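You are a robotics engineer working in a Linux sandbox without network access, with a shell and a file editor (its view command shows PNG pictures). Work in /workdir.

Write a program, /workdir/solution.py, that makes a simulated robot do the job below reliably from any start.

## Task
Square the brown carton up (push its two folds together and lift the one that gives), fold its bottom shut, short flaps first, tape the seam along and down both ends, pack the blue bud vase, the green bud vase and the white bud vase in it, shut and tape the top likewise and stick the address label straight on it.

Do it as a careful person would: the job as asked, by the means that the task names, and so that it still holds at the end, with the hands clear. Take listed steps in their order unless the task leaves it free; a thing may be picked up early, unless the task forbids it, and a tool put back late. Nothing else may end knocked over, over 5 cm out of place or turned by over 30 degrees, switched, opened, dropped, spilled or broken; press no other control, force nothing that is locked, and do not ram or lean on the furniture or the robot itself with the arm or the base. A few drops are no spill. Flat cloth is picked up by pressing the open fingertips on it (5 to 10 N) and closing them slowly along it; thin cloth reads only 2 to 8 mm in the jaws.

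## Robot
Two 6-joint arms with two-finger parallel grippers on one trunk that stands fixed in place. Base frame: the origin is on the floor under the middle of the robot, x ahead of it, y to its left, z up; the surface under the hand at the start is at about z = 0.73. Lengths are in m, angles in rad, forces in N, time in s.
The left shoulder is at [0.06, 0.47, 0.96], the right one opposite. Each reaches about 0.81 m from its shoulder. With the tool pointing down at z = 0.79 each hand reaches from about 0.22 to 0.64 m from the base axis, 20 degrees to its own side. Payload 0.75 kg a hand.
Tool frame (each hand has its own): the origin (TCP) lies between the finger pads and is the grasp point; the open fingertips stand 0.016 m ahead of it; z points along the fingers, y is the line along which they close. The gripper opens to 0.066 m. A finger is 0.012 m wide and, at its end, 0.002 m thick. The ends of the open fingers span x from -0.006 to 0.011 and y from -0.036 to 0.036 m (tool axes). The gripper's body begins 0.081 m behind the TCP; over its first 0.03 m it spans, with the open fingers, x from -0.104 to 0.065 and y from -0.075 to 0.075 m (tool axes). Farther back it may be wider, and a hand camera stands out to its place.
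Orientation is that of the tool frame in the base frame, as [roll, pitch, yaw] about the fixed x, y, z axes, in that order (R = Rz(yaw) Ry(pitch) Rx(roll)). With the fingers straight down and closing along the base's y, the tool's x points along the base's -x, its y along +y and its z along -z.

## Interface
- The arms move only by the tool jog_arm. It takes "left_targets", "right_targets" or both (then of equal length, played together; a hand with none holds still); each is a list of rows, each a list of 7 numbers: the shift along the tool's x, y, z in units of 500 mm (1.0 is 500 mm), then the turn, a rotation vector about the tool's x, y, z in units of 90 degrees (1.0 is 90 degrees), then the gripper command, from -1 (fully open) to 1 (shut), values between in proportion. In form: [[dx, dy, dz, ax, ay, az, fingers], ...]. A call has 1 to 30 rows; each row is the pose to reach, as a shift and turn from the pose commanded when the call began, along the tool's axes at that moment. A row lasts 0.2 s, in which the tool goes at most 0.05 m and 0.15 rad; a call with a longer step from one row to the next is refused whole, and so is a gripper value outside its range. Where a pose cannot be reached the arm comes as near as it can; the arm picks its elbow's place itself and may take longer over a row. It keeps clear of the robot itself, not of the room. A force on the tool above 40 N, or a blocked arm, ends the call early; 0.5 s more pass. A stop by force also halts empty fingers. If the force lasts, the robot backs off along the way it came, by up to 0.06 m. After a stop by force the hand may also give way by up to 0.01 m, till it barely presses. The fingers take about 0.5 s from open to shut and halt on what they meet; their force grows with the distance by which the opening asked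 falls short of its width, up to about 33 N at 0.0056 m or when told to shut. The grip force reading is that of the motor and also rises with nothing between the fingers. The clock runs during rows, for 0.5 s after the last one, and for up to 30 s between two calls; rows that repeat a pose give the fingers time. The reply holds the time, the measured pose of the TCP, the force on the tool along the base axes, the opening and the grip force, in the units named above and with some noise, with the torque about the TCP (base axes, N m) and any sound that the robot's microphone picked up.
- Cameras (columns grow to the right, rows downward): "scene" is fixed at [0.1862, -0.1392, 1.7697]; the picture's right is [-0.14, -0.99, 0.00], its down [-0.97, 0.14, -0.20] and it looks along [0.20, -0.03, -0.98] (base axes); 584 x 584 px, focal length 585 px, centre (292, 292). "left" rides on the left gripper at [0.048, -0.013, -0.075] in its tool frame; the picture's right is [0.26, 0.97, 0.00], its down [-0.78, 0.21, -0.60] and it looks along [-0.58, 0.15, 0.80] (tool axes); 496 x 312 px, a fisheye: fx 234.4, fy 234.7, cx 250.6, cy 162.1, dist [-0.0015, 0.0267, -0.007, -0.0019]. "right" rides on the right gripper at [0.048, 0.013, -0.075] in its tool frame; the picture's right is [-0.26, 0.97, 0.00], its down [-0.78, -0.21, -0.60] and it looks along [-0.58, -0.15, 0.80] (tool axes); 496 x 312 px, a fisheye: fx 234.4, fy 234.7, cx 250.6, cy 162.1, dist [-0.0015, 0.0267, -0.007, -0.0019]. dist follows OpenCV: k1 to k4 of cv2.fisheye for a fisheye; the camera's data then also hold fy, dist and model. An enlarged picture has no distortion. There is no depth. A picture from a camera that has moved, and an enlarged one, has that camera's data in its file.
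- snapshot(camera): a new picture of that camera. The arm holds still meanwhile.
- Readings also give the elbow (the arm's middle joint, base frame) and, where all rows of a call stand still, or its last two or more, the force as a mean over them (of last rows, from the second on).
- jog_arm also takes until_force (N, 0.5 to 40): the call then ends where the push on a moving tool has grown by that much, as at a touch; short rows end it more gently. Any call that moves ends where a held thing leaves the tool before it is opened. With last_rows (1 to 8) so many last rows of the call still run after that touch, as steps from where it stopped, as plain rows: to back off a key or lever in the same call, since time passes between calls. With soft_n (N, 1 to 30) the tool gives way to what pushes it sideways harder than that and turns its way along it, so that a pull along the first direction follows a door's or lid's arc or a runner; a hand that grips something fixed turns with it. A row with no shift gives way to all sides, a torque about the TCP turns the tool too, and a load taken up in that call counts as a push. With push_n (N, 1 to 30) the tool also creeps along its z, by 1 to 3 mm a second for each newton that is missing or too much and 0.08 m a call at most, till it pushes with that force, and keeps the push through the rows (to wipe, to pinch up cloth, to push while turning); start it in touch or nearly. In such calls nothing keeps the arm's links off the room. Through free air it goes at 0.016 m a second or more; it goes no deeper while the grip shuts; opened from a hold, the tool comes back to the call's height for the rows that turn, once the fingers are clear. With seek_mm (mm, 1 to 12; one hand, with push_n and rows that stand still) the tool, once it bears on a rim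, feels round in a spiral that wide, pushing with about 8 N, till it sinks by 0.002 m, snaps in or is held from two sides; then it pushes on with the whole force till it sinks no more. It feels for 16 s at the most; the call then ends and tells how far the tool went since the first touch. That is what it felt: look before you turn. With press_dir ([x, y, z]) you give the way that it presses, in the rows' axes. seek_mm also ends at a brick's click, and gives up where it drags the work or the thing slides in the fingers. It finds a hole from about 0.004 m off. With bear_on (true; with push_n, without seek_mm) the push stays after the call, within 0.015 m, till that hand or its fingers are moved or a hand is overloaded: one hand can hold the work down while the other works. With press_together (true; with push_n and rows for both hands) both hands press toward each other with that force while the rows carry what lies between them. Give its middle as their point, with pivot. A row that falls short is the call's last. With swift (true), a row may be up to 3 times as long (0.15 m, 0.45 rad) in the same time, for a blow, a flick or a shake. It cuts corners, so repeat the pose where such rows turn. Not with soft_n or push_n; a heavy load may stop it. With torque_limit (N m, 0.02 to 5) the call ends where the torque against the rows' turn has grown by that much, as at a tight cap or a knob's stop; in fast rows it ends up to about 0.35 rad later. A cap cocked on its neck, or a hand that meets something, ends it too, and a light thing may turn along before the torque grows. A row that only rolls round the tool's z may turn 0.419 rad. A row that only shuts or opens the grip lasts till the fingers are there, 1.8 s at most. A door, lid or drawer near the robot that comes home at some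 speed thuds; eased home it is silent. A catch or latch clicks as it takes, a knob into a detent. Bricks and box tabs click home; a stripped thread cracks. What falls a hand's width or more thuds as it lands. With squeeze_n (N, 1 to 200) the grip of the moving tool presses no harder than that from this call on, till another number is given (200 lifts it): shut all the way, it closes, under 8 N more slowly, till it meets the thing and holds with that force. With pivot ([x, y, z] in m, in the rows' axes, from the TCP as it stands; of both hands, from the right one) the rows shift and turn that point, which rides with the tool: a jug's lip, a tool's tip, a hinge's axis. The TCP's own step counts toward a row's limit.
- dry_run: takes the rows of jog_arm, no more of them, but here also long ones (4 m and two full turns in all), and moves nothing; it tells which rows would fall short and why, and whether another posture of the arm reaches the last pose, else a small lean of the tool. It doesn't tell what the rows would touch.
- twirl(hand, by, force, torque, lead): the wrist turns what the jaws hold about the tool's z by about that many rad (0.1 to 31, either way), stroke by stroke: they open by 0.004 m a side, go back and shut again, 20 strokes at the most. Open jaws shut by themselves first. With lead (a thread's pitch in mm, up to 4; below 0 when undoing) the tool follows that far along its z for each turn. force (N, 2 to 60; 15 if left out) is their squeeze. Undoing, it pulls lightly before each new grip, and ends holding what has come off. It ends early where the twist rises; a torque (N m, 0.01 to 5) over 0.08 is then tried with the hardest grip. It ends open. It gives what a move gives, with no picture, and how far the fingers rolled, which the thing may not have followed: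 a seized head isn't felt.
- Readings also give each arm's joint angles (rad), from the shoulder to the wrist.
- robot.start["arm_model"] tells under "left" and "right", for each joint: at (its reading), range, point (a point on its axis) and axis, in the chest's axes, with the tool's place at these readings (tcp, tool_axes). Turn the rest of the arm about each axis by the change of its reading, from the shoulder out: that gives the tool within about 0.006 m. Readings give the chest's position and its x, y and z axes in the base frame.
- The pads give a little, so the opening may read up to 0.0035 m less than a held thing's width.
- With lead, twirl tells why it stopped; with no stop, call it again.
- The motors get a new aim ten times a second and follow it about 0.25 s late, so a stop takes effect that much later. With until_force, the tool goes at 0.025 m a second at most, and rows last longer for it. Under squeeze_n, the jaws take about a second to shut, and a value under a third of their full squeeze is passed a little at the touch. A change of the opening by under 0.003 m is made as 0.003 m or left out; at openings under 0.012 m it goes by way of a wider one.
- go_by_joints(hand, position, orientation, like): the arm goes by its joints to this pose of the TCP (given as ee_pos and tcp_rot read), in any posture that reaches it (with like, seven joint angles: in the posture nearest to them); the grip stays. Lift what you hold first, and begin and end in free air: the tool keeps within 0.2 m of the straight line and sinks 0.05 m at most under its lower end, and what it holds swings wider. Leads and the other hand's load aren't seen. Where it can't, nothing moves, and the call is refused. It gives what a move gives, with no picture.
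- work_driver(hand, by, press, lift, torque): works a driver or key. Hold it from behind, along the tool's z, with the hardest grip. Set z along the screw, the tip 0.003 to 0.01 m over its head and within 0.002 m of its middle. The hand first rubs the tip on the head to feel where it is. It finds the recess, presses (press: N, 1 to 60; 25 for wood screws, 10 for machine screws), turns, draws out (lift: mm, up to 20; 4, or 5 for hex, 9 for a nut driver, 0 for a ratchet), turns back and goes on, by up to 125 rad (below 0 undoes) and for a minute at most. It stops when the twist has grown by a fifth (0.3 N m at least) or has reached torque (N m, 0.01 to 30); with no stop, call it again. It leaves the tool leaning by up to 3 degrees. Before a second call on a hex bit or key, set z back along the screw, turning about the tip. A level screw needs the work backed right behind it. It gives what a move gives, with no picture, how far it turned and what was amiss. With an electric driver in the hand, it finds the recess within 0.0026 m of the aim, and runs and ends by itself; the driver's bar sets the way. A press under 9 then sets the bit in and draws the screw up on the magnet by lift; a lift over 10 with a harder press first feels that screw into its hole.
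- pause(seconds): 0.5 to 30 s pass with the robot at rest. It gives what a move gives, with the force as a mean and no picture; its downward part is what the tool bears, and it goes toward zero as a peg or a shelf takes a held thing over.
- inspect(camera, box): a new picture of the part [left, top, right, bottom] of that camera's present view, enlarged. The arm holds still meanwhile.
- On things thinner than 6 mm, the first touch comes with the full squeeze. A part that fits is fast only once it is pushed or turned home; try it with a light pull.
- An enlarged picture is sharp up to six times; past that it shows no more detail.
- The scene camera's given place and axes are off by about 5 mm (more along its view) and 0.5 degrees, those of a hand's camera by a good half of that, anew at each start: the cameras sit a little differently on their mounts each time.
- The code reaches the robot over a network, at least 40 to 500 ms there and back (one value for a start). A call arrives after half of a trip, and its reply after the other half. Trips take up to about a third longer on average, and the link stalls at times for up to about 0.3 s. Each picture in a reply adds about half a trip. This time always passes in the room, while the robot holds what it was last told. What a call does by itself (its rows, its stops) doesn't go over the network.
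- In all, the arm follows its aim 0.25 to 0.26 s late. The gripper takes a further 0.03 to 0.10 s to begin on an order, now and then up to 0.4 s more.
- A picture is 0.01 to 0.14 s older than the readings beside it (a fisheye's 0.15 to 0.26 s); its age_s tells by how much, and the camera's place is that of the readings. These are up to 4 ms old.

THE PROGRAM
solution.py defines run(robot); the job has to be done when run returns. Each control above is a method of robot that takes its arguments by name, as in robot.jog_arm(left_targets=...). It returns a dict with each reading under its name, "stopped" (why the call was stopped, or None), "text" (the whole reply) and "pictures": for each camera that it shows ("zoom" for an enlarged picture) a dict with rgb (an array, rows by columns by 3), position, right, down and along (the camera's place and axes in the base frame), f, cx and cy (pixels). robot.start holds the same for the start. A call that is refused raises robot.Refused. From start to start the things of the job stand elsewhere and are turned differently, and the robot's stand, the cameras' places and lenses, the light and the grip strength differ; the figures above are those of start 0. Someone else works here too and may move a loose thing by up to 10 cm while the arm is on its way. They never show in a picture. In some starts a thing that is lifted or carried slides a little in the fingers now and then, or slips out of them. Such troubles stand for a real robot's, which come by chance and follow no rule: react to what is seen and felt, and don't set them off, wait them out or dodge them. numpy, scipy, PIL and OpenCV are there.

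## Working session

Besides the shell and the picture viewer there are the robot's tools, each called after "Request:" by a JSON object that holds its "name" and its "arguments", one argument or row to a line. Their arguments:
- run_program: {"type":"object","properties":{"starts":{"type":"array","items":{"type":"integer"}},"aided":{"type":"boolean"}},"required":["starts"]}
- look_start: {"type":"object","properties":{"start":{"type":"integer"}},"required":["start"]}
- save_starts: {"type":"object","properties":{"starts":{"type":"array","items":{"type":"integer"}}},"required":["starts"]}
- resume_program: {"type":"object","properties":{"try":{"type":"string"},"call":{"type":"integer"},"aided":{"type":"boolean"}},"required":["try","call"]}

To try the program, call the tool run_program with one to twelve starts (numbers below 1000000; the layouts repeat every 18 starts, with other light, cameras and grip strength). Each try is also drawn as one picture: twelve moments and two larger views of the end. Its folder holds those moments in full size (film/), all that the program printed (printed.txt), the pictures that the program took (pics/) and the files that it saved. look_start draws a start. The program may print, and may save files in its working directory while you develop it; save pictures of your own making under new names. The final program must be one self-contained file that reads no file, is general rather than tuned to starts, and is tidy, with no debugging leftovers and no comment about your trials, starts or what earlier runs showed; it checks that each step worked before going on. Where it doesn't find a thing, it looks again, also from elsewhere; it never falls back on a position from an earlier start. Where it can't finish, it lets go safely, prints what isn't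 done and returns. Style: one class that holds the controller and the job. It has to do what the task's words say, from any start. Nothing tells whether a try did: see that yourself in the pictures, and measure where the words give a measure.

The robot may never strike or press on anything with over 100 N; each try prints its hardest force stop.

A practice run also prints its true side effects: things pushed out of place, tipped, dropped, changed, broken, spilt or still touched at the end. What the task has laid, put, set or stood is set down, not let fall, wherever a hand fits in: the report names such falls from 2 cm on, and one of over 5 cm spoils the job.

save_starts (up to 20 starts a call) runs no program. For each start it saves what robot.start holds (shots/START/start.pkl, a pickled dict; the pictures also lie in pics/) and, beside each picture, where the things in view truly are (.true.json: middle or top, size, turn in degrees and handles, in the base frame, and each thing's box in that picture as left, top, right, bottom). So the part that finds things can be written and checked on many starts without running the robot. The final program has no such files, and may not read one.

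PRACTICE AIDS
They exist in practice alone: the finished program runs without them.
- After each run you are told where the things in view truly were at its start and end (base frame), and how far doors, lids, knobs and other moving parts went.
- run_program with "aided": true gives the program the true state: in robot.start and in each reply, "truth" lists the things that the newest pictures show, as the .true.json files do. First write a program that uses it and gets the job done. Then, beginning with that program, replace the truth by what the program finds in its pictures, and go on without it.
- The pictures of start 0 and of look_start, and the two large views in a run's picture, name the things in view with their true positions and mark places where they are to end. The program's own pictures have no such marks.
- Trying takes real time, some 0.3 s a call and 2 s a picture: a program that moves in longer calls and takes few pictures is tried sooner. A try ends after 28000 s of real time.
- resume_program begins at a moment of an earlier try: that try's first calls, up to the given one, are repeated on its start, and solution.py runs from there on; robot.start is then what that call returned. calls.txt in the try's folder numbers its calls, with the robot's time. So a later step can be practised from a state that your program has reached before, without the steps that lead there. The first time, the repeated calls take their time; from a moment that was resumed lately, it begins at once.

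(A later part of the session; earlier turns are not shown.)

Request:
{"name": "resume_program", "arguments": {
  "try": "029_start8",
  "call": 35,
  "aided": true
}}

```text
start 8: the program ran to its end; ended at 129 s after 34 calls; force stops 0; side effects: parcel back bottom is still touched; parcel front bottom is still touched; picture: runs/037_start8/film.png
truly, at the start (base frame, m): brown carton middle [0.401, -0.127, 0.732], turned -82.0 degrees; bud vase middle [0.348, 0.215, 0.777], turned 75.0 degrees; brown carton inside top [0.359, -0.133, 0.798], turned -82.0 degrees; bud vase middle [0.331, 0.12, 0.777], turned 75.0 degrees; bud vase middle [0.42, 0.15, 0.777], turned 75.0 degrees; address label middle [0.538, 0.106, 0.805], turned -89.0 degrees; brown carton left wall middle [0.396, -0.092, 0.738], turned to 2.0 degrees (shut 90.0, open 0.0); brown carton front bottom flap middle [0.321, -0.138, 0.732], turned to 0.0 degrees (shut 90.0, open 0.0); brown carton left bottom flap middle [0.319, -0.103, 0.738], turned to 0.0 degrees (shut 90.0, open 0.0); brown carton back wall middle [0.42, -0.255, 0.74], turned to 178.0 degrees (shut 90.0, open 0.0); brown carton back bottom flap middle [0.339, -0.267, 0.74], turned to 0.0 degrees (shut 90.0, open 0.0); brown carton left top flap middle [0.473, -0.081, 0.738], turned to 0.0 degrees (shut 90.0, open 0.0); brown carton front top flap middle [0.482, -0.115, 0.732], turned to 0.0 degrees (shut 90.0, open 0.0); vase board middle [0.377, 0.157, 0.736], turned -105.0 degrees; brown carton back top flap middle [0.5, -0.244, 0.74], turned to 0.0 degrees (shut 90.0, open 0.0); label feeder middle [0.57, 0.106, 0.767], turned -89.0 degrees
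truly, at the end (base frame, m): brown carton middle [0.388, -0.252, 0.844], turned -24.0 degrees; bud vase middle [0.348, 0.215, 0.777], turned 75.0 degrees; brown carton inside top [0.416, -0.191, 0.886], turned -24.0 degrees; bud vase middle [0.331, 0.12, 0.777], turned 75.0 degrees; bud vase middle [0.42, 0.15, 0.777], turned 75.0 degrees; address label middle [0.538, 0.106, 0.805], turned -89.0 degrees; brown carton left bottom flap middle [0.355, -0.163, 0.888], turned to 89.1 degrees (shut 90.0, open 0.0); brown carton front bottom flap middle [0.402, -0.222, 0.898], turned to 79.2 degrees (shut 90.0, open 0.0); brown carton left wall middle [0.325, -0.149, 0.844], turned to 88.7 degrees (shut 90.0, open 0.0); brown carton back bottom flap middle [0.433, -0.161, 0.895], turned to 84.0 degrees (shut 90.0, open 0.0); brown carton back wall middle [0.446, -0.131, 0.843], turned to 91.3 degrees (shut 90.0, open 0.0); brown carton right bottom flap middle [0.48, -0.219, 0.888], turned to 89.3 degrees (shut 90.0, open 0.0); brown carton left top flap middle [0.325, -0.149, 0.766], turned to -0.0 degrees (shut 90.0, open 0.0); brown carton front top flap middle [0.389, -0.251, 0.763], turned to 1.4 degrees (shut 90.0, open 0.0); brown carton back top flap middle [0.444, -0.136, 0.762], turned to 8.8 degrees (shut 90.0, open 0.0); brown carton right wall middle [0.51, -0.234, 0.844], turned to 88.7 degrees (shut 90.0, open 0.0)
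truly, parts that move: brown carton left wall turns from 90 (shut) to 0 (open) degrees: 2 at the start, 2 to 88.7 on the way, 88.7 at the end; brown carton front bottom flap turns from 90 (shut) to 0 (open) degrees: 0 at the start, -1.5 to 88.2 on the way, 79.2 at the end; brown carton left bottom flap turns from 90 (shut) to 0 (open) degrees: 0 at the start, 0 to 114.1 on the way, 89.1 at the end; brown carton back wall turns from 90 (shut) to 0 (open) degrees: 178 at the start, 91.3 to 178 on the way, 91.3 at the end; brown carton back bottom flap turns from 90 (shut) to 0 (open) degrees: 0 at the start, -4.8 to 84 on the way, 84 at the end; brown carton left top flap turns from 90 (shut) to 0 (open) degrees: 0 at the start, 0 to 0 on the way, -0 at the end; brown carton front top flap turns from 90 (shut) to 0 (open) degrees: 0 at the start, -2.1 to 3.8 on the way, 1.4 at the end; brown carton back top flap turns from 90 (shut) to 0 (open) degrees: 0 at the start, 0 to 18.6 on the way, 8.8 at the end
 -1] F[-24 -10  -8]
[97.0] : brown carton [0.374, -0.27, 0.844] yaw -23.0 tilt 90; bbf=-4.8 btf=1.8 bw=92.8 fbf=-1.5 ftf=-0 lbf=99.6 ltf=-0 lw=87.2 rbf=86.1 rw=87.2
    box [ 0.403 -0.21   0.844] x [ 0.91 -0.41 -0.  ] z [-0. -0. -1.]
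  in l [ 0.398 -0.113  0.884] e[11 13 -3] F[ 2  4 -1] r [ 0.357 -0.206  0.906] e[ 5 -4 11] F[-4 -8 22]
[104.5] : brown carton [0.393, -0.243, 0.844] yaw -24.0 tilt 91; bbf=-4.2 btf=18.6 bw=93 fbf=67.2 ftf=-2.1 lbf=97.7 ltf=-0 lw=87 rbf=86.8 rw=87
    box [ 0.423 -0.183  0.842] x [ 0.9  -0.43 -0.  ] z [-0.01 -0.02 -1.  ]
  brace l [ 0.389 -0.12   0.888] e[2 6 1] F[ 1 -2  0] r [ 0.329 -0.253  0.878] e[-1 -1 -1] F[-9 -6  2]
[118.7] : brown carton [0.385, -0.262, 0.844] yaw -22.0 tilt 90; bbf=-4.8 btf=6.4 bw=92.9 fbf=48.8 ftf=1.1 lbf=88.4 ltf=-0 lw=87.1 rbf=85.9 rw=87.1
    box [ 0.413 -0.201  0.844] x [ 0.92 -0.39 -0.  ] z [-0. -0. -1.]
  fork l [ 0.38  -0.141  0.955] e[6 3 6] F[-6 24 -1] r [ 0.341 -0.243  0.878] e[-1 -1 -1] F[-8 -8  3]
[119.9] : brown carton [0.385, -0.254, 0.844] yaw -24.0 tilt 88; bbf=-1 btf=6.5 bw=92.8 fbf=48.8 ftf=0 lbf=88.4 ltf=-0 lw=87.2 rbf=85.9 rw=87.2
    box [ 0.415 -0.194  0.846] x [ 0.91 -0.42 -0.  ] z [ 0.01  0.03 -1.  ]
  in l [ 0.371 -0.165  0.951] e[6 2 8] F[-5 30 -1] r [ 0.342 -0.244  0.878] e[ 0 -2 -2] F[-14  -8   2]
[121.6] : brown carton [0.387, -0.254, 0.844] yaw -25.0 tilt 87; bbf=24.2 btf=6.5 bw=92.2 fbf=48.8 ftf=-0.1 lbf=88.1 ltf=-0 lw=87.8 rbf=86.6 rw=87.8
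    box [ 0.417 -0.194  0.847] x [ 0.9  -0.43 -0.  ] z [ 0.02  0.04 -1.  ]
  in l [ 0.362 -0.179  0.931] e[4 1 3] F[-4 28  2] r [ 0.343 -0.242  0.879] e[ 1 -1 -1] F[-10  -7   2]
[123.5] : brown carton [0.387, -0.254, 0.844] yaw -24.0 tilt 90; bbf=50.9 btf=6.5 bw=91.8 fbf=48.8 ftf=3.8 lbf=87.8 ltf=-0 lw=88.2 rbf=87.9 rw=88.2
    box [ 0.416 -0.194  0.844] x [ 0.91 -0.42 -0.  ] z [-0.  0. -1.]
  in l [ 0.359 -0.179  0.908] e[ 1  2 11] F[  6 -25   8] r [ 0.343 -0.242  0.879] e[ 1 -1  0] F[-5 -4  3]
[125.2] : brown carton [0.388, -0.253, 0.844] yaw -24.0 tilt 90; bbf=75.6 btf=7.9 bw=91.3 fbf=63.7 ftf=2.4 lbf=88.3 ltf=-0 lw=88.7 rbf=88.9 rw=88.7
    box [ 0.417 -0.193  0.844] x [ 0.91 -0.42  0.  ] z [-0. -0. -1.]
  held l [ 0.358 -0.175  0.901] e[0 6 4] F[ 3 -9 12] r [ 0.325 -0.277  0.96 ] e[-1  2  1] F[ 0  2 -9]
[127.9] : brown carton [0.388, -0.252, 0.844] yaw -24.0 tilt 90; bbf=83.6 btf=8.8 bw=91.3 fbf=78.5 ftf=1.4 lbf=89 ltf=-0 lw=88.7 rbf=89.3 rw=88.7
    box [ 0.417 -0.192  0.844] x [ 0.91 -0.42  0.  ] z [-0. -0. -1.]
MARK long 129.1
```

```bash
cd /workdir; ls; ls dev; wc -l dev/core.py
```

```text
__pycache__
dev
pics
runs
shots
solution.py
start0
view
an1.py
an2.py
an3.pkl
an3.py
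an4.py
an5.py
an6.py
an7.py
an8.py
an9.py
core.py
e1.py
e10.py
e11.py
e12.py
e13.py
e14.py
e15.py
e16.py
e17.py
e18.py
e19.py
e2.py
e20.py
e3.py
e4.py
e5.py
e6.py
e7.py
e8.py
e9.py
hull-1.npy
hull1.npy
last.sh
lay.py
mk.sh
mont.py
tile.py
tools.py
366 dev/core.py
```

```bash
cd /workdir; cat dev/core.py
```

```text
import numpy as np, cv2, pickle, os
from scipy.spatial.transform import Rotation as Rot
np.set_printoptions(precision=4, suppress=True, linewidth=200)
SIDES=('left','right')
SIGN={'left':-1.0,'right':1.0}
SHOULDER={'left':np.array([0.06,0.47,0.96]),'right':np.array([0.06,-0.47,0.96])}
UPPER,BEND,FORE,HAND=0.30594,0.1962,0.3,0.1997
QMIN=np.array([-3.054,-1.815,0.035,-3.054,-1.8326,-3.054]); QMAX=np.array([3.054,1.2217,3.1067,3.054,2.199,3.054])
def rx(a): c,s=np.cos(a),np.sin(a); return np.array([[1,0,0],[0,c,-s],[0,s,c]])
def ry(a): c,s=np.cos(a),np.sin(a); return np.array([[c,0,s],[0,1,0],[-s,0,c]])
def rz(a): c,s=np.cos(a),np.sin(a); return np.array([[c,-s,0],[s,c,0],[0,0,1]])
def pose(p,R=None):
    T=np.eye(4); T[:3,3]=p
    if R is not None: T[:3,:3]=R
    return T
def inv(T):
    return pose(-T[:3,:3].T@T[:3,3],T[:3,:3].T)
def unit(v): v=np.asarray(v,float); return v/np.linalg.norm(v)
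def wrap(a): return (a+np.pi)%(2*np.pi)-np.pi
def rotvec(R): return Rot.from_matrix(R).as_rotvec()
def rot(v): return Rot.from_rotvec(v).as_matrix()
def frame(z,x=None,y=None):
    z=unit(z)
    if x is not None:
        x=unit(x-np.dot(x,z)*z); y=np.cross(z,x)
    else:
        y=unit(y-np.dot(y,z)*z); x=np.cross(y,z)
    return np.column_stack([x,y,z])
DOWN=np.diag([-1.0,1,-1])
def down(yaw=0.0): return rz(yaw)@DOWN
def chain(side,q):
    s=SIGN[side]; R1=rz(s*q[0]); P0=SHOULDER[side]
    E=P0+R1@ry(q[1]+BEND)@[0,0,UPPER]
    R3=R1@ry(q[1]+q[2]); W=E+R3[:,2]*FORE
    R4=R3@rz(s*q[3]); R=R4@ry(q[4])@rz(s*q[5])
    axes=[s*R1[:,2],R1[:,1],R1[:,1],s*R3[:,2],R4[:,1],s*R[:,2]]
    return pose(W+R[:,2]*HAND,R),[P0,P0,E,W,W,W],axes
def fk(side,q): return chain(side,q)[0]
def jac(side,q):
    T,P,A=chain(side,q)
    return np.array([np.r_[np.cross(a,T[:3,3]-p),a] for p,a in zip(P,A)]).T
def ik_all(side,T):
    s=SIGN[side]; W=T[:3,3]-HAND*T[:3,2]-SHOULDER[side]
    h=np.arctan2(W[1],W[0]); r=np.hypot(W[0],W[1]); d=np.hypot(r,W[2])
    c=(d*d-UPPER**2-FORE**2)/(2*UPPER*FORE)
    if abs(c)>1: return []
    e=np.arccos(c)
    q2=np.arctan2(r,W[2])-np.arctan2(FORE*np.sin(e),UPPER+FORE*np.cos(e))-BEND; q3=e+BEND
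    M=(rz(h)@ry(q2+q3)).T@T[:3,:3]
    b=np.arccos(np.clip(M[2,2],-1,1)); a=np.arctan2(M[1,2],M[0,2]); g=np.arctan2(M[2,1],-M[2,0])
    return [np.array([s*h,q2,q3,s*a,b,s*g]),np.array([s*h,q2,q3,s*wrap(a+np.pi),-b,s*wrap(g+np.pi)])]
def ik(side,T,near):
    c=ik_all(side,T)
    if not c: return None
    for q in c:
        for j in (3,5): q[j]=near[j]+wrap(q[j]-near[j])
    return min(c,key=lambda q:np.abs(q-near).sum())
def blend(A,B,t):
    return pose(A[:3,3]+(B[:3,3]-A[:3,3])*t,A[:3,:3]@rot(rotvec(A[:3,:3].T@B[:3,:3])*t))
def gap(A,B): return np.linalg.norm(A[:3,3]-B[:3,3]),np.linalg.norm(rotvec(A[:3,:3].T@B[:3,:3]))
def shifted(T,d): return pose(T[:3,3]+d,T[:3,:3])

class Lab:
    def __init__(self,robot):
        self.robot=robot; self.log=[]; self.truth={}; self.pics=[]
        self.T={}; self.q={}; self.F={}; self.open={}
        r=robot.start
        if 'left_ee_pos' not in r: r=robot.pause(seconds=0.5)
        self.read(r)
        self.cmd={s:self.T[s].copy() for s in SIDES}
        self.grip={s:-1.0 for s in SIDES}
    def read(self,r):
        self.last=r; self.time=r.get('time',getattr(self,'time',0))
        for s in SIDES:
            if s+'_ee_pos' in r:
                self.T[s]=pose(r[s+'_ee_pos'],Rot.from_euler('xyz',r[s+'_tcp_rot']).as_matrix())
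                self.q[s]=np.delete(np.array(r[s+'_joint angles']),2)
                self.F[s]=np.r_[r.get(s+'_mean force',r[s+'_force']),r[s+'_wrist_torque']]
                self.open[s]=r[s+'_opening']
        if r.get('truth'):
            self.things=r['truth']
            for t in r['truth']: self.truth[t['name']]=t
        return r
    def note(self,kind):
        self.log.append(dict(kind=kind,cmd={s:self.cmd[s].copy() for s in SIDES},r={k:v for k,v in self.last.items() if k!='pictures'}))
    def play(self,paths,grips=None,**opt):
        n=max(len(p) for p in paths.values()); grips=grips or {}
        for i in range(0,n,30):
            args={}; end={}
            for s,p in paths.items():
                p=list(p)+[p[-1]]*(n-len(p)); g=grips.get(s,self.grip[s]); Ci=inv(self.cmd[s]); rows=[]
                for T in p[i:i+30]:
                    D=Ci@T; rows.append([float(v) for v in np.r_[D[:3,3]/0.5,rotvec(D[:3,:3])/(np.pi/2),g]]); end[s]=T
                args[s+'_targets']=rows; self.grip[s]=g
            r=self.read(self.robot.jog_arm(**args,**opt))
            for s in end: self.cmd[s]=end[s].copy()
            self.note('jog')
            if r['stopped']:
                self.stopped(r,list(end)); return r
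        return r
    def stopped(self,r,sides):
        for s in sides: self.cmd[s]=self.T[s].copy()
    def line(self,A,B,step=0.03,turn=0.13):
        d,a=gap(A,B); n=max(1,int(np.ceil(max(d/step,a/turn))))
        return [blend(A,B,(i+1)/n) for i in range(n)]
    def move(self,step=0.03,turn=0.13,grips=None,opt={},**goals):
        paths={}
        for s,G in goals.items():
            G=G if isinstance(G,list) else [G]; p=[]; A=self.cmd[s]
            for B in G: p+=self.line(A,B,step,turn); A=B
            paths[s]=p
        return self.play(paths,grips,**opt)
    def fingers(self,s,g,**opt): return self.play({s:[self.cmd[s]]*2},{s:g},**opt)
    def snap(self,cam,tag=''):
        r=self.read(self.robot.snapshot(camera=cam)); p=r['pictures'][cam]
        self.pics.append(dict(p,tag=tag,cam=cam,T=dict(self.T),q=dict(self.q),truth=r.get('truth'))); return p
    def zoom(self,cam,box,tag=''):
        r=self.read(self.robot.inspect(camera=cam,box=[int(b) for b in box])); p=r['pictures']['zoom']
        self.pics.append(dict(p,tag=tag,cam=cam+'z',T=dict(self.T),q=dict(self.q),truth=r.get('truth'))); return p
    def zoom_at(self,P,half=0.15,tag=''):
        c=self.scene; u=project(c,P)[0]; h=half*c['f']/np.dot(np.array(P)-c['position'],c['along'])
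        u=np.clip(u,h,584-h)
        return self.zoom('scene',[u[0]-h,u[1]-h,u[0]+h,u[1]+h],tag)
    def save(self):
        pickle.dump(dict(log=self.log,pics=self.pics),open('lab.pkl','wb'))
def project(c,P):
    d=np.atleast_2d(P)-c['position']; x,y,z=d@c['right'],d@c['down'],d@c['along']
    if c.get('model')=='fisheye':
        r=np.hypot(x,y)+1e-12; t=np.arctan2(r,z); k=c['dist']; td=t*(1+k[0]*t**2+k[1]*t**4+k[2]*t**6+k[3]*t**8)
        return np.column_stack([c['cx']+c['f']*td*x/r,c['cy']+c['fy']*td*y/r])
    return np.column_stack([c['cx']+c['f']*x/z,c['cy']+c['f']*y/z])
def rays(c,uv):
    uv=np.atleast_2d(np.asarray(uv,float)); x=(uv[:,0]-c['cx'])/c['f']; y=(uv[:,1]-c['cy'])/c.get('fy',c['f']); z=np.ones_like(x)
    if c.get('model')=='fisheye':
        td=np.hypot(x,y)+1e-12; t=td.copy(); k=c['dist']
        for _ in range(8): t=td/(1+k[0]*t**2+k[1]*t**4+k[2]*t**6+k[3]*t**8)
        x,y,z=np.sin(t)*x/td,np.sin(t)*y/td,np.cos(t)
    d=np.outer(x,c['right'])+np.outer(y,c['down'])+np.outer(z,c['along'])
    return d/np.linalg.norm(d,axis=1,keepdims=True)
def on_plane(c,uv,z):
    d=rays(c,uv); return c['position']+d*((z-c['position'][2])/d[:,2])[:,None]
BODY=np.array([[x,y,z] for x in(-0.104,0.065) for y in(-0.04,0.04) for z in(-0.07,-0.13)]+[[x,y,-0.085] for x in(-0.04,0.04) for y in(-0.075,0.075)]+[[0,y,0.016] for y in(-0.036,0.036)])
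def lowest(T): return (BODY@T[:3,:3].T+T[:3,3])[:,2].min()
def ok(s,T,near,m=0.1):
    q=ik(s,T,near)
    return None if q is None or (q<QMIN+m).any() or (q>QMAX-m).any() else q
def jointpath(s,q0,q1,step=0.03,turn=0.12):
    n=1
    while True:
        P=[fk(s,q0+(q1-q0)*i/n) for i in range(n+1)]
        g=np.array([gap(a,b) for a,b in zip(P,P[1:])])
        if g[:,0].max()<=step and g[:,1].max()<=turn: return P[1:]
        n+=1
FRICTION=np.array([0.0025,0.018,0.008,0.0035,0.004,0.0035])
def sag(s,q):
    T,P,A=chain(s,q); g=np.array([0,0,-1.0])
    tq=lambda j,c: np.dot(A[j],np.cross(c,g))
    u,f,h=P[2]-P[1],P[4]-P[2],T[:3,2]*HAND
    return np.array([0,tq(1,-0.068*u-0.034*f-0.035*h),tq(2,-0.02*f-0.008*h),tq(3,-0.055*h),tq(4,-0.04*h),0])
def tool(heading,pitch,roll=0.0):
    """tool pointing toward heading, pitched below the horizontal; roll 0 = camera underneath"""
    return rz(heading)@ry(np.pi/2+pitch)@rz(roll)
D2R=np.pi/180
class Lab2(Lab):
    def __init__(self,robot,off=None,state=None):
        super().__init__(robot)
        self.off=off or {s:np.zeros(6) for s in SIDES}
        self.aim={s:self.q[s].copy() for s in SIDES}; self.dir={s:np.zeros(6) for s in SIDES}
        self.cmd={s:fk(s,self.q[s]+sag(s,self.q[s])) for s in SIDES}
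        self.scene=robot.start['pictures'].get('scene'); self.calls=0
        if state: self.__dict__.update(pickle.load(open(state,'rb')))
    def mark(self,name):
        self.read(self.robot.pause(seconds=0.5))
        pickle.dump({k:getattr(self,k) for k in('off','aim','dir','cmd','grip','scene','truth')+tuple(getattr(self,'keep',()))},open(name+'.pkl','wb')); print('MARK',name,self.last['time'])
    def at(self,s): return fk(s,self.q[s]+self.off[s])
    def goal(self,s): return fk(s,self.aim[s]+self.off[s])
    def joints(self,s,path):
        out=[]; q=self.aim[s]+self.off[s]
        for T in path:
            n=ik(s,T,q)
            if n is None or (n-self.off[s]<QMIN).any() or (n-self.off[s]>QMAX).any(): raise RuntimeError(f'{s} cannot reach {T[:3,3]} {n}')
            q=n; out.append(q-self.off[s])
        return out
    def drive(self,qs,grips=None,**opt):
        n=max(len(p) for p in qs.values()); P={}
        for s,p in qs.items():
            P[s]=[]
            for q in list(p)+[p[-1]]*(n-len(p)):
                self.dir[s]=np.clip(self.dir[s]+(q-self.aim[s])/0.003,-1,1); self.aim[s]=q
                P[s].append(fk(s,q+sag(s,q)+FRICTION*self.dir[s]))
        rows={s:[] for s in P}
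        for i in range(n):
            prev={s:P[s][i-1] if i else self.cmd[s] for s in P}
            g=np.array([gap(prev[s],P[s][i]) for s in P]).max(0); k=int(max(g[0]/0.048,g[1]/0.145))+1
            for s in P: rows[s]+=[blend(prev[s],P[s][i],(j+1)/k) for j in range(k)]
        r=self.play(rows,grips,**opt)
        extra=[l for l in r['text'].split('\n') if not l.startswith(('left_','right_','time','chest','left joints','right joints'))]
        if extra: print('   >>',extra)
        return r
    def stopped(self,r,sides):
        for s in sides:
            self.aim[s]=self.q[s].copy(); self.dir[s]*=0; self.cmd[s]=self.T[s].copy()
    def go(self,step=0.03,turn=0.11,grips=None,opt={},**goals):
        qs={}
        for s,G in goals.items():
            G=G if isinstance(G,list) else [G]; p=[]; A=self.goal(s)
            for B in G: p+=self.line(A,B,step,turn); A=B
            qs[s]=self.joints(s,p)
        return self.drive(qs,grips,**opt)
    def swing(self,grips=None,**goals):
        qs={}
        for s,T in goals.items():
            q=ik(s,T,np.array([0.5,0,1.5,0,1.2,0]))-self.off[s]; n=len(jointpath(s,self.aim[s],q,0.04,0.13)); qs[s]=[self.aim[s]+(q-self.aim[s])*(i+1)/n for i in range(n)]
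        return self.drive(qs,grips)
    def err(self,s,tag=''):
        print(f'  {tag} {s} at',np.round(self.at(s)[:3,3],4),'err mm',np.round((self.at(s)[:3,3]-self.goal(s)[:3,3])*1000,1),'F',np.round(self.F[s][:3]),'open',self.open[s])
    def show(self,tag='',cam='scene',at=None,half=0.2):
        self.zoom_at(at,half,tag) if at is not None else self.snap(cam,tag)
        o=[]
        for t in sorted(self.things,key=lambda t:t['name']):
            n=t['name']
            if 'now' in t: o.append(''.join(w[0] for w in n.split()[2:])+'=%.3g'%t['now'])
            elif n in('brown carton','red tape gun') or 'tape' in n: o.append(f"{n} {t.get('centre')} yaw {t.get('yaw')} tilt {t.get('tilt')};")
        print(f"[{self.time}] {tag}:",' '.join(o))
OFF8={'left':np.radians([0,0.7,-0.8,-0.9,1.3,-2.4]),'right':np.radians([-1.2,-0.6,0.2,2.2,1.7,-0.1])}
class Lab3(Lab2):
    """Lab2 with leads learnt per joint and direction on free moves"""
    keep=['lead','mem']
    def __init__(self,robot,off=None,state=None):
        self.lead={s:np.array([-FRICTION,FRICTION]) for s in SIDES}; self.mem={}
        super().__init__(robot,off,state)
    def drive(self,qs,grips=None,free=False,**opt):
        n=max(len(p) for p in qs.values()); P={}; run={}
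        for s,p in qs.items():
            P[s]=[]; run[s]=np.zeros(6)
            for q in list(p)+[p[-1]]*(n-len(p)):
                d=q-self.aim[s]; run[s]=np.where(d*run[s]<0,d,run[s]+d)
                self.dir[s]=np.clip(self.dir[s]+d/0.002,-1,1); self.aim[s]=q; w=(self.dir[s]+1)/2
                P[s].append(fk(s,q+sag(s,q)+self.lead[s][0]*(1-w)+self.lead[s][1]*w))
        rows={s:[] for s in P}
        for i in range(n):
            prev={s:P[s][i-1] if i else self.cmd[s] for s in P}
            g=np.array([gap(prev[s],P[s][i]) for s in P]).max(0); k=int(max(g[0]/0.048,g[1]/0.145))+1
            for s in P: rows[s]+=[blend(prev[s],P[s][i],(j+1)/k) for j in range(k)]
        r=self.play(rows,grips,**opt)
        if free and not r['stopped']:
            for s in qs:
                e=np.clip(self.aim[s]-self.q[s],-0.01,0.01)
                self.lead[s][0]+=e*(run[s]<-0.005); self.lead[s][1]+=e*(run[s]>0.005)
        extra=[l for l in r['text'].split('\n') if not l.startswith(('left_','right_','time','chest','left joints','right joints','stops so far'))]
        if extra: print('   >>',extra)
        return r
    def air(self,**k): return self.go(opt=dict(free=True),**k)
    def swing(self,grips=None,near={},**goals):
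        qs={}
        for s,T in goals.items():
            q=ik(s,T,near.get(s,np.array([0.5,0,1.5,0,1.2,0])))-self.off[s]; n=len(jointpath(s,self.aim[s],q,0.04,0.13)); qs[s]=[self.aim[s]+(q-self.aim[s])*(i+1)/n for i in range(n)]
        return self.drive(qs,grips)
    def box(self):
        """true pose of the carton's front wall from the truth's hinges"""
        return self.truth['brown carton']
def true_box(things):
    """box frame: x long axis (toward the right wall), z toward the top flaps"""
    A,B=[],[]
    side={'left':(-0.10175,0,0.0445),'right':(0.10175,0,0.0445),'front':(0,0.06675,0.048),'back':(0,-0.06675,0.048)}
    for t in things:
        w=t['name'].split()
        if w[:2]!=['brown','carton'] or w[-1]=='inside': continue
        x,y,h=side['front' if len(w)==2 else w[2]]
        if w[-1]=='flap': A.append([x,y,h if w[3]=='top' else -h]); B.append(t['pivot'])
        else: A.append([x,y,0]); B.append(t['centre'])
    A,B=np.array(A),np.array(B); R=Rot.align_vectors(B-B.mean(0),A-A.mean(0))[0].as_matrix()
    return pose(B.mean(0)-R@A.mean(0),R)
def tipped(P,R,y=0): return pose(np.asarray(P)-R@[0.003,y,0.016],R)
def tip_of(T,y=0): return T[:3,3]+T[:3,:3]@[0.003,y,0.016]
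def see(L,tag='',at=(0.4,-0.15,0.82),half=0.22):
    L.show(tag,at=at,half=half); B=true_box(L.things)
    print('    box',np.round(B[:3,3],3),'x',np.round(B[:3,0],2),'z',np.round(B[:3,2],2)); return B
def rep(L,tag=''):
    print(' ',tag,*[f"{s[0]} {np.round(tip_of(L.at(s)),3)} e{np.round((L.at(s)[:3,3]-L.goal(s)[:3,3])*1000).astype(int)} F{np.round(L.F[s][:3]).astype(int)}" for s in SIDES])
Z=np.array([0,0,1.0])
def flaps(L):
    return {''.join(w[0] for w in t['name'].split()[2:]):t['now'] for t in L.things if 'now' in t}
HINGE={'left':(np.array([-1.0,0,0]),0.10175,0.0445),'right':(np.array([1.0,0,0]),0.10175,0.0445),'front':(np.array([0,1.0,0]),0.06675,0.048),'back':(np.array([0,-1.0,0]),0.06675,0.048)}
def on_flap(B,wall,ang,rho,along=0.0,out=0.00175):
    """point on the outer face of the upper flap of that wall"""
    n,d,h=HINGE[wall]; n=B[:3,:3]@n; up=B[:3,2]*np.sign(B[2,2]); a=ang*D2R
    return B[:3,3]+n*d+up*h+(up*np.cos(a)-n*np.sin(a))*rho+(n*np.cos(a)+up*np.sin(a))*out+np.cross(up,n)*along
STIFF=np.array([140,265,227,50,50,15.0])
class Lab4(Lab3):
    keep=['lead','mem','push','load']
    def __init__(self,robot,off=None,state=None):
        self.push={s:np.zeros(3) for s in SIDES}; self.load={s:None for s in SIDES}
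        super().__init__(robot,off,state)
    def bend(self,s,q,F):
        J=jac(s,q); w=np.r_[F,0,0,0]
        if self.load[s] is not None:
            m,c=self.load[s]; g=Z*9.81*m; w=w+np.r_[g,np.cross(fk(s,q)[:3,:3]@c,g)]
        return J.T@w/STIFF
    def go(self,step=0.03,turn=0.11,grips=None,opt={},**goals):
        qs={}; Fs={}
        for s,G in goals.items():
            G=G if isinstance(G,list) else [G]; p=[]; f=[]; A=self.goal(s); FA=self.push[s]
            for B in G:
                B,FB=B if isinstance(B,tuple) else (B,np.zeros(3))
                seg=self.line(A,B,step,turn); k=max(len(seg),int(np.linalg.norm(FB-FA)/5)+1)
                p+=[blend(A,B,(i+1)/k) for i in range(k)]; f+=[FA+(FB-FA)*(i+1)/k for i in range(k)]; A,FA=B,FB
            qs[s]=self.joints(s,p); Fs[s]=f
        return self.drive(qs,grips,forces=Fs,**opt)
    def drive(self,qs,grips=None,free=False,forces={},**opt):
        n=max(len(p) for p in qs.values()); P={}; run={}
        for s,p in qs.items():
            P[s]=[]; run[s]=np.zeros(6); f=forces.get(s,[np.zeros(3)])
            for i in range(n):
                q=p[min(i,len(p)-1)]; self.push[s]=f[min(i,len(f)-1)]
                d=q-self.aim[s]; run[s]=np.where(d*run[s]<0,d,run[s]+d)
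                self.dir[s]=np.clip(self.dir[s]+d/0.002,-1,1); self.aim[s]=q; w=(self.dir[s]+1)/2
                P[s].append(fk(s,q+sag(s,q)+self.bend(s,q,self.push[s])+self.lead[s][0]*(1-w)+self.lead[s][1]*w))
        rows={s:[] for s in P}
        for i in range(n):
            prev={s:P[s][i-1] if i else self.cmd[s] for s in P}
            g=np.array([gap(prev[s],P[s][i]) for s in P]).max(0); k=int(max(g[0]/0.048,g[1]/0.145))+1
            for s in P: rows[s]+=[blend(prev[s],P[s][i],(j+1)/k) for j in range(k)]
        r=self.play(rows,grips,**opt)
        if free and not r['stopped']:
            for s in qs:
                e=np.clip(self.aim[s]-self.q[s],-0.01,0.01)
                self.lead[s][0]+=e*(run[s]<-0.005); self.lead[s][1]+=e*(run[s]>0.005)
        extra=[l for l in r['text'].split('\n') if not l.startswith(('left_','right_','time','chest','left joints','right joints','stops so far'))]
        if extra: print('   >>',extra)
        return r
def top_frame(B):
    """origin: middle of the box at the height of the short hinges; x toward the near end, y toward the right arm, z up"""
    x=B[:3,0]*np.sign(B[1,0]-B[0,0]); return pose(B[:3,3]+Z*0.0445,frame(Z,x=x))
def tp(P,R,y=0): return pose(np.asarray(P)-R@[0.007,y,0.016],R)
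def short(a,rho,o): a*=D2R; return 0.10175-rho*np.sin(a)+o*np.cos(a),rho*np.cos(a)+o*np.sin(a)
def long(a,rho,o): a*=D2R; return 0.06675-rho*np.sin(a)+o*np.cos(a),0.0035+rho*np.cos(a)+o*np.sin(a)
def shut(L,look=None):
    look=look or (lambda: see(L))
    F=top_frame(look()); psi=np.arctan2(F[1,0],F[0,0]); W=lambda x,y,z: F[:3,3]+F[:3,:3]@[x,y,z]; V=lambda x,y,z: F[:3,:3]@[x,y,z]
    c=lambda a: np.cos(a*D2R); s=lambda a: np.sin(a*D2R); force=lambda a: np.interp(a,[0,25,90,135],[0,4.2,7,9])
    RL=tool(psi-np.pi-3*D2R,40*D2R,0); sy=np.sign(RL[:,1]@F[:3,1])
    def l(a,o=0.002): x,z=short(a,0.045,o); return tp(W(x,-0.009,z),RL,sy*0.034),V(-c(a),0,-s(a))*force(a)*0.7
    def r(a,o=0.003): x,z=short(a,0.042,o); return tipped(W(-x,-0.009,z),tool(psi,np.interp(a,[0,90,135],[64,66,72])*D2R,np.pi/2)),V(c(a),0,-s(a))*force(a)*0.75
    L.swing(left=shifted(l(0,0.03)[0],Z*0.06),right=shifted(r(0,0.02)[0],Z*0.05),grips=dict(left=-1,right=1),near=dict(right=np.array([0.5,0,1.5,0,1.2,-1])))
    L.air(left=l(0,0.015),right=r(0,0.015)); rep(L,'ready')
    A=np.linspace(0,98,12); L.go(left=[l(a) for a in A],right=[r(a) for a in A],step=0.012); rep(L,'in'); look()
    A=np.linspace(98,135,6); L.go(right=[r(a) for a in A],step=0.012); rep(L,'over'); look()
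    x,z=short(98,0.045,0.002); Fq=l(98)[1]
    for w in(0.054,0.042,0.03):
        held=tp(W(x,-0.069+w/2,z),RL); L.go(left=(held,Fq),grips=dict(left=1-w/0.033))
    L.read(L.robot.pause(seconds=14))
    L.go(right=[r(a)[0] for a in np.linspace(135,70,6)]+[shifted(r(70)[0],Z*0.1)],step=0.02); rep(L,'narrow'); F=top_frame(look()); psi=np.arctan2(F[1,0],F[0,0])
    RR=tool(psi-np.pi/2,45*D2R,0)
    def r(a,o=0.002,x=0.05): y,z=long(a,0.05,o); return tp(W(x,y,z),RR),V(0,-c(a),-s(a))*force(a)
    L.swing(right=shifted(r(0,0.03)[0],Z*0.06),grips=dict(right=-0.8)); L.air(right=r(0,0.015))
    A=np.linspace(0,92,13); L.go(right=[r(a) for a in A],left=[(held,Fq+V(0,c(a),0)*force(a)) for a in A],step=0.012); rep(L,'in'); look()
    L.read(L.robot.pause(seconds=8))
    brace=lambda o,f=0: (tp(W(0.05,0.0685+o,-0.012),RR),V(0,-f,0))
    L.go(right=[r(60)[0],r(20)[0],r(0,0.02),brace(0.015),brace(0.002)],step=0.015); rep(L,'brace')
    L.go(left=shifted(held,Z*0.055+V(0,0.008,0))); L.fingers('left',-1); F=top_frame(look())
    def l(a,o=0.002): y,z=long(a,np.interp(a,[0,45,90],[0.054,0.05,0.036]),o); return tp(W(0.055,-y,z),RL,-sy*0.034),V(0,c(a),-s(a))*force(a)
    L.go(left=l(0,0.004),right=brace(0),step=0.015); rep(L,'fork'); look(); a0=0
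    for top in(25,50,90):
        A=np.linspace(a0,top,5); a0=top; L.go(left=[l(a) for a in A],right=[brace(0,force(a)*c(a)*(a<60)) for a in A],step=0.012); rep(L,'in'); look()
    L.go(left=(l(90)[0],-Z*18)); L.go(right=[brace(0.02),shifted(brace(0.04)[0],Z*0.08)]); rep(L,'held'); look()
```

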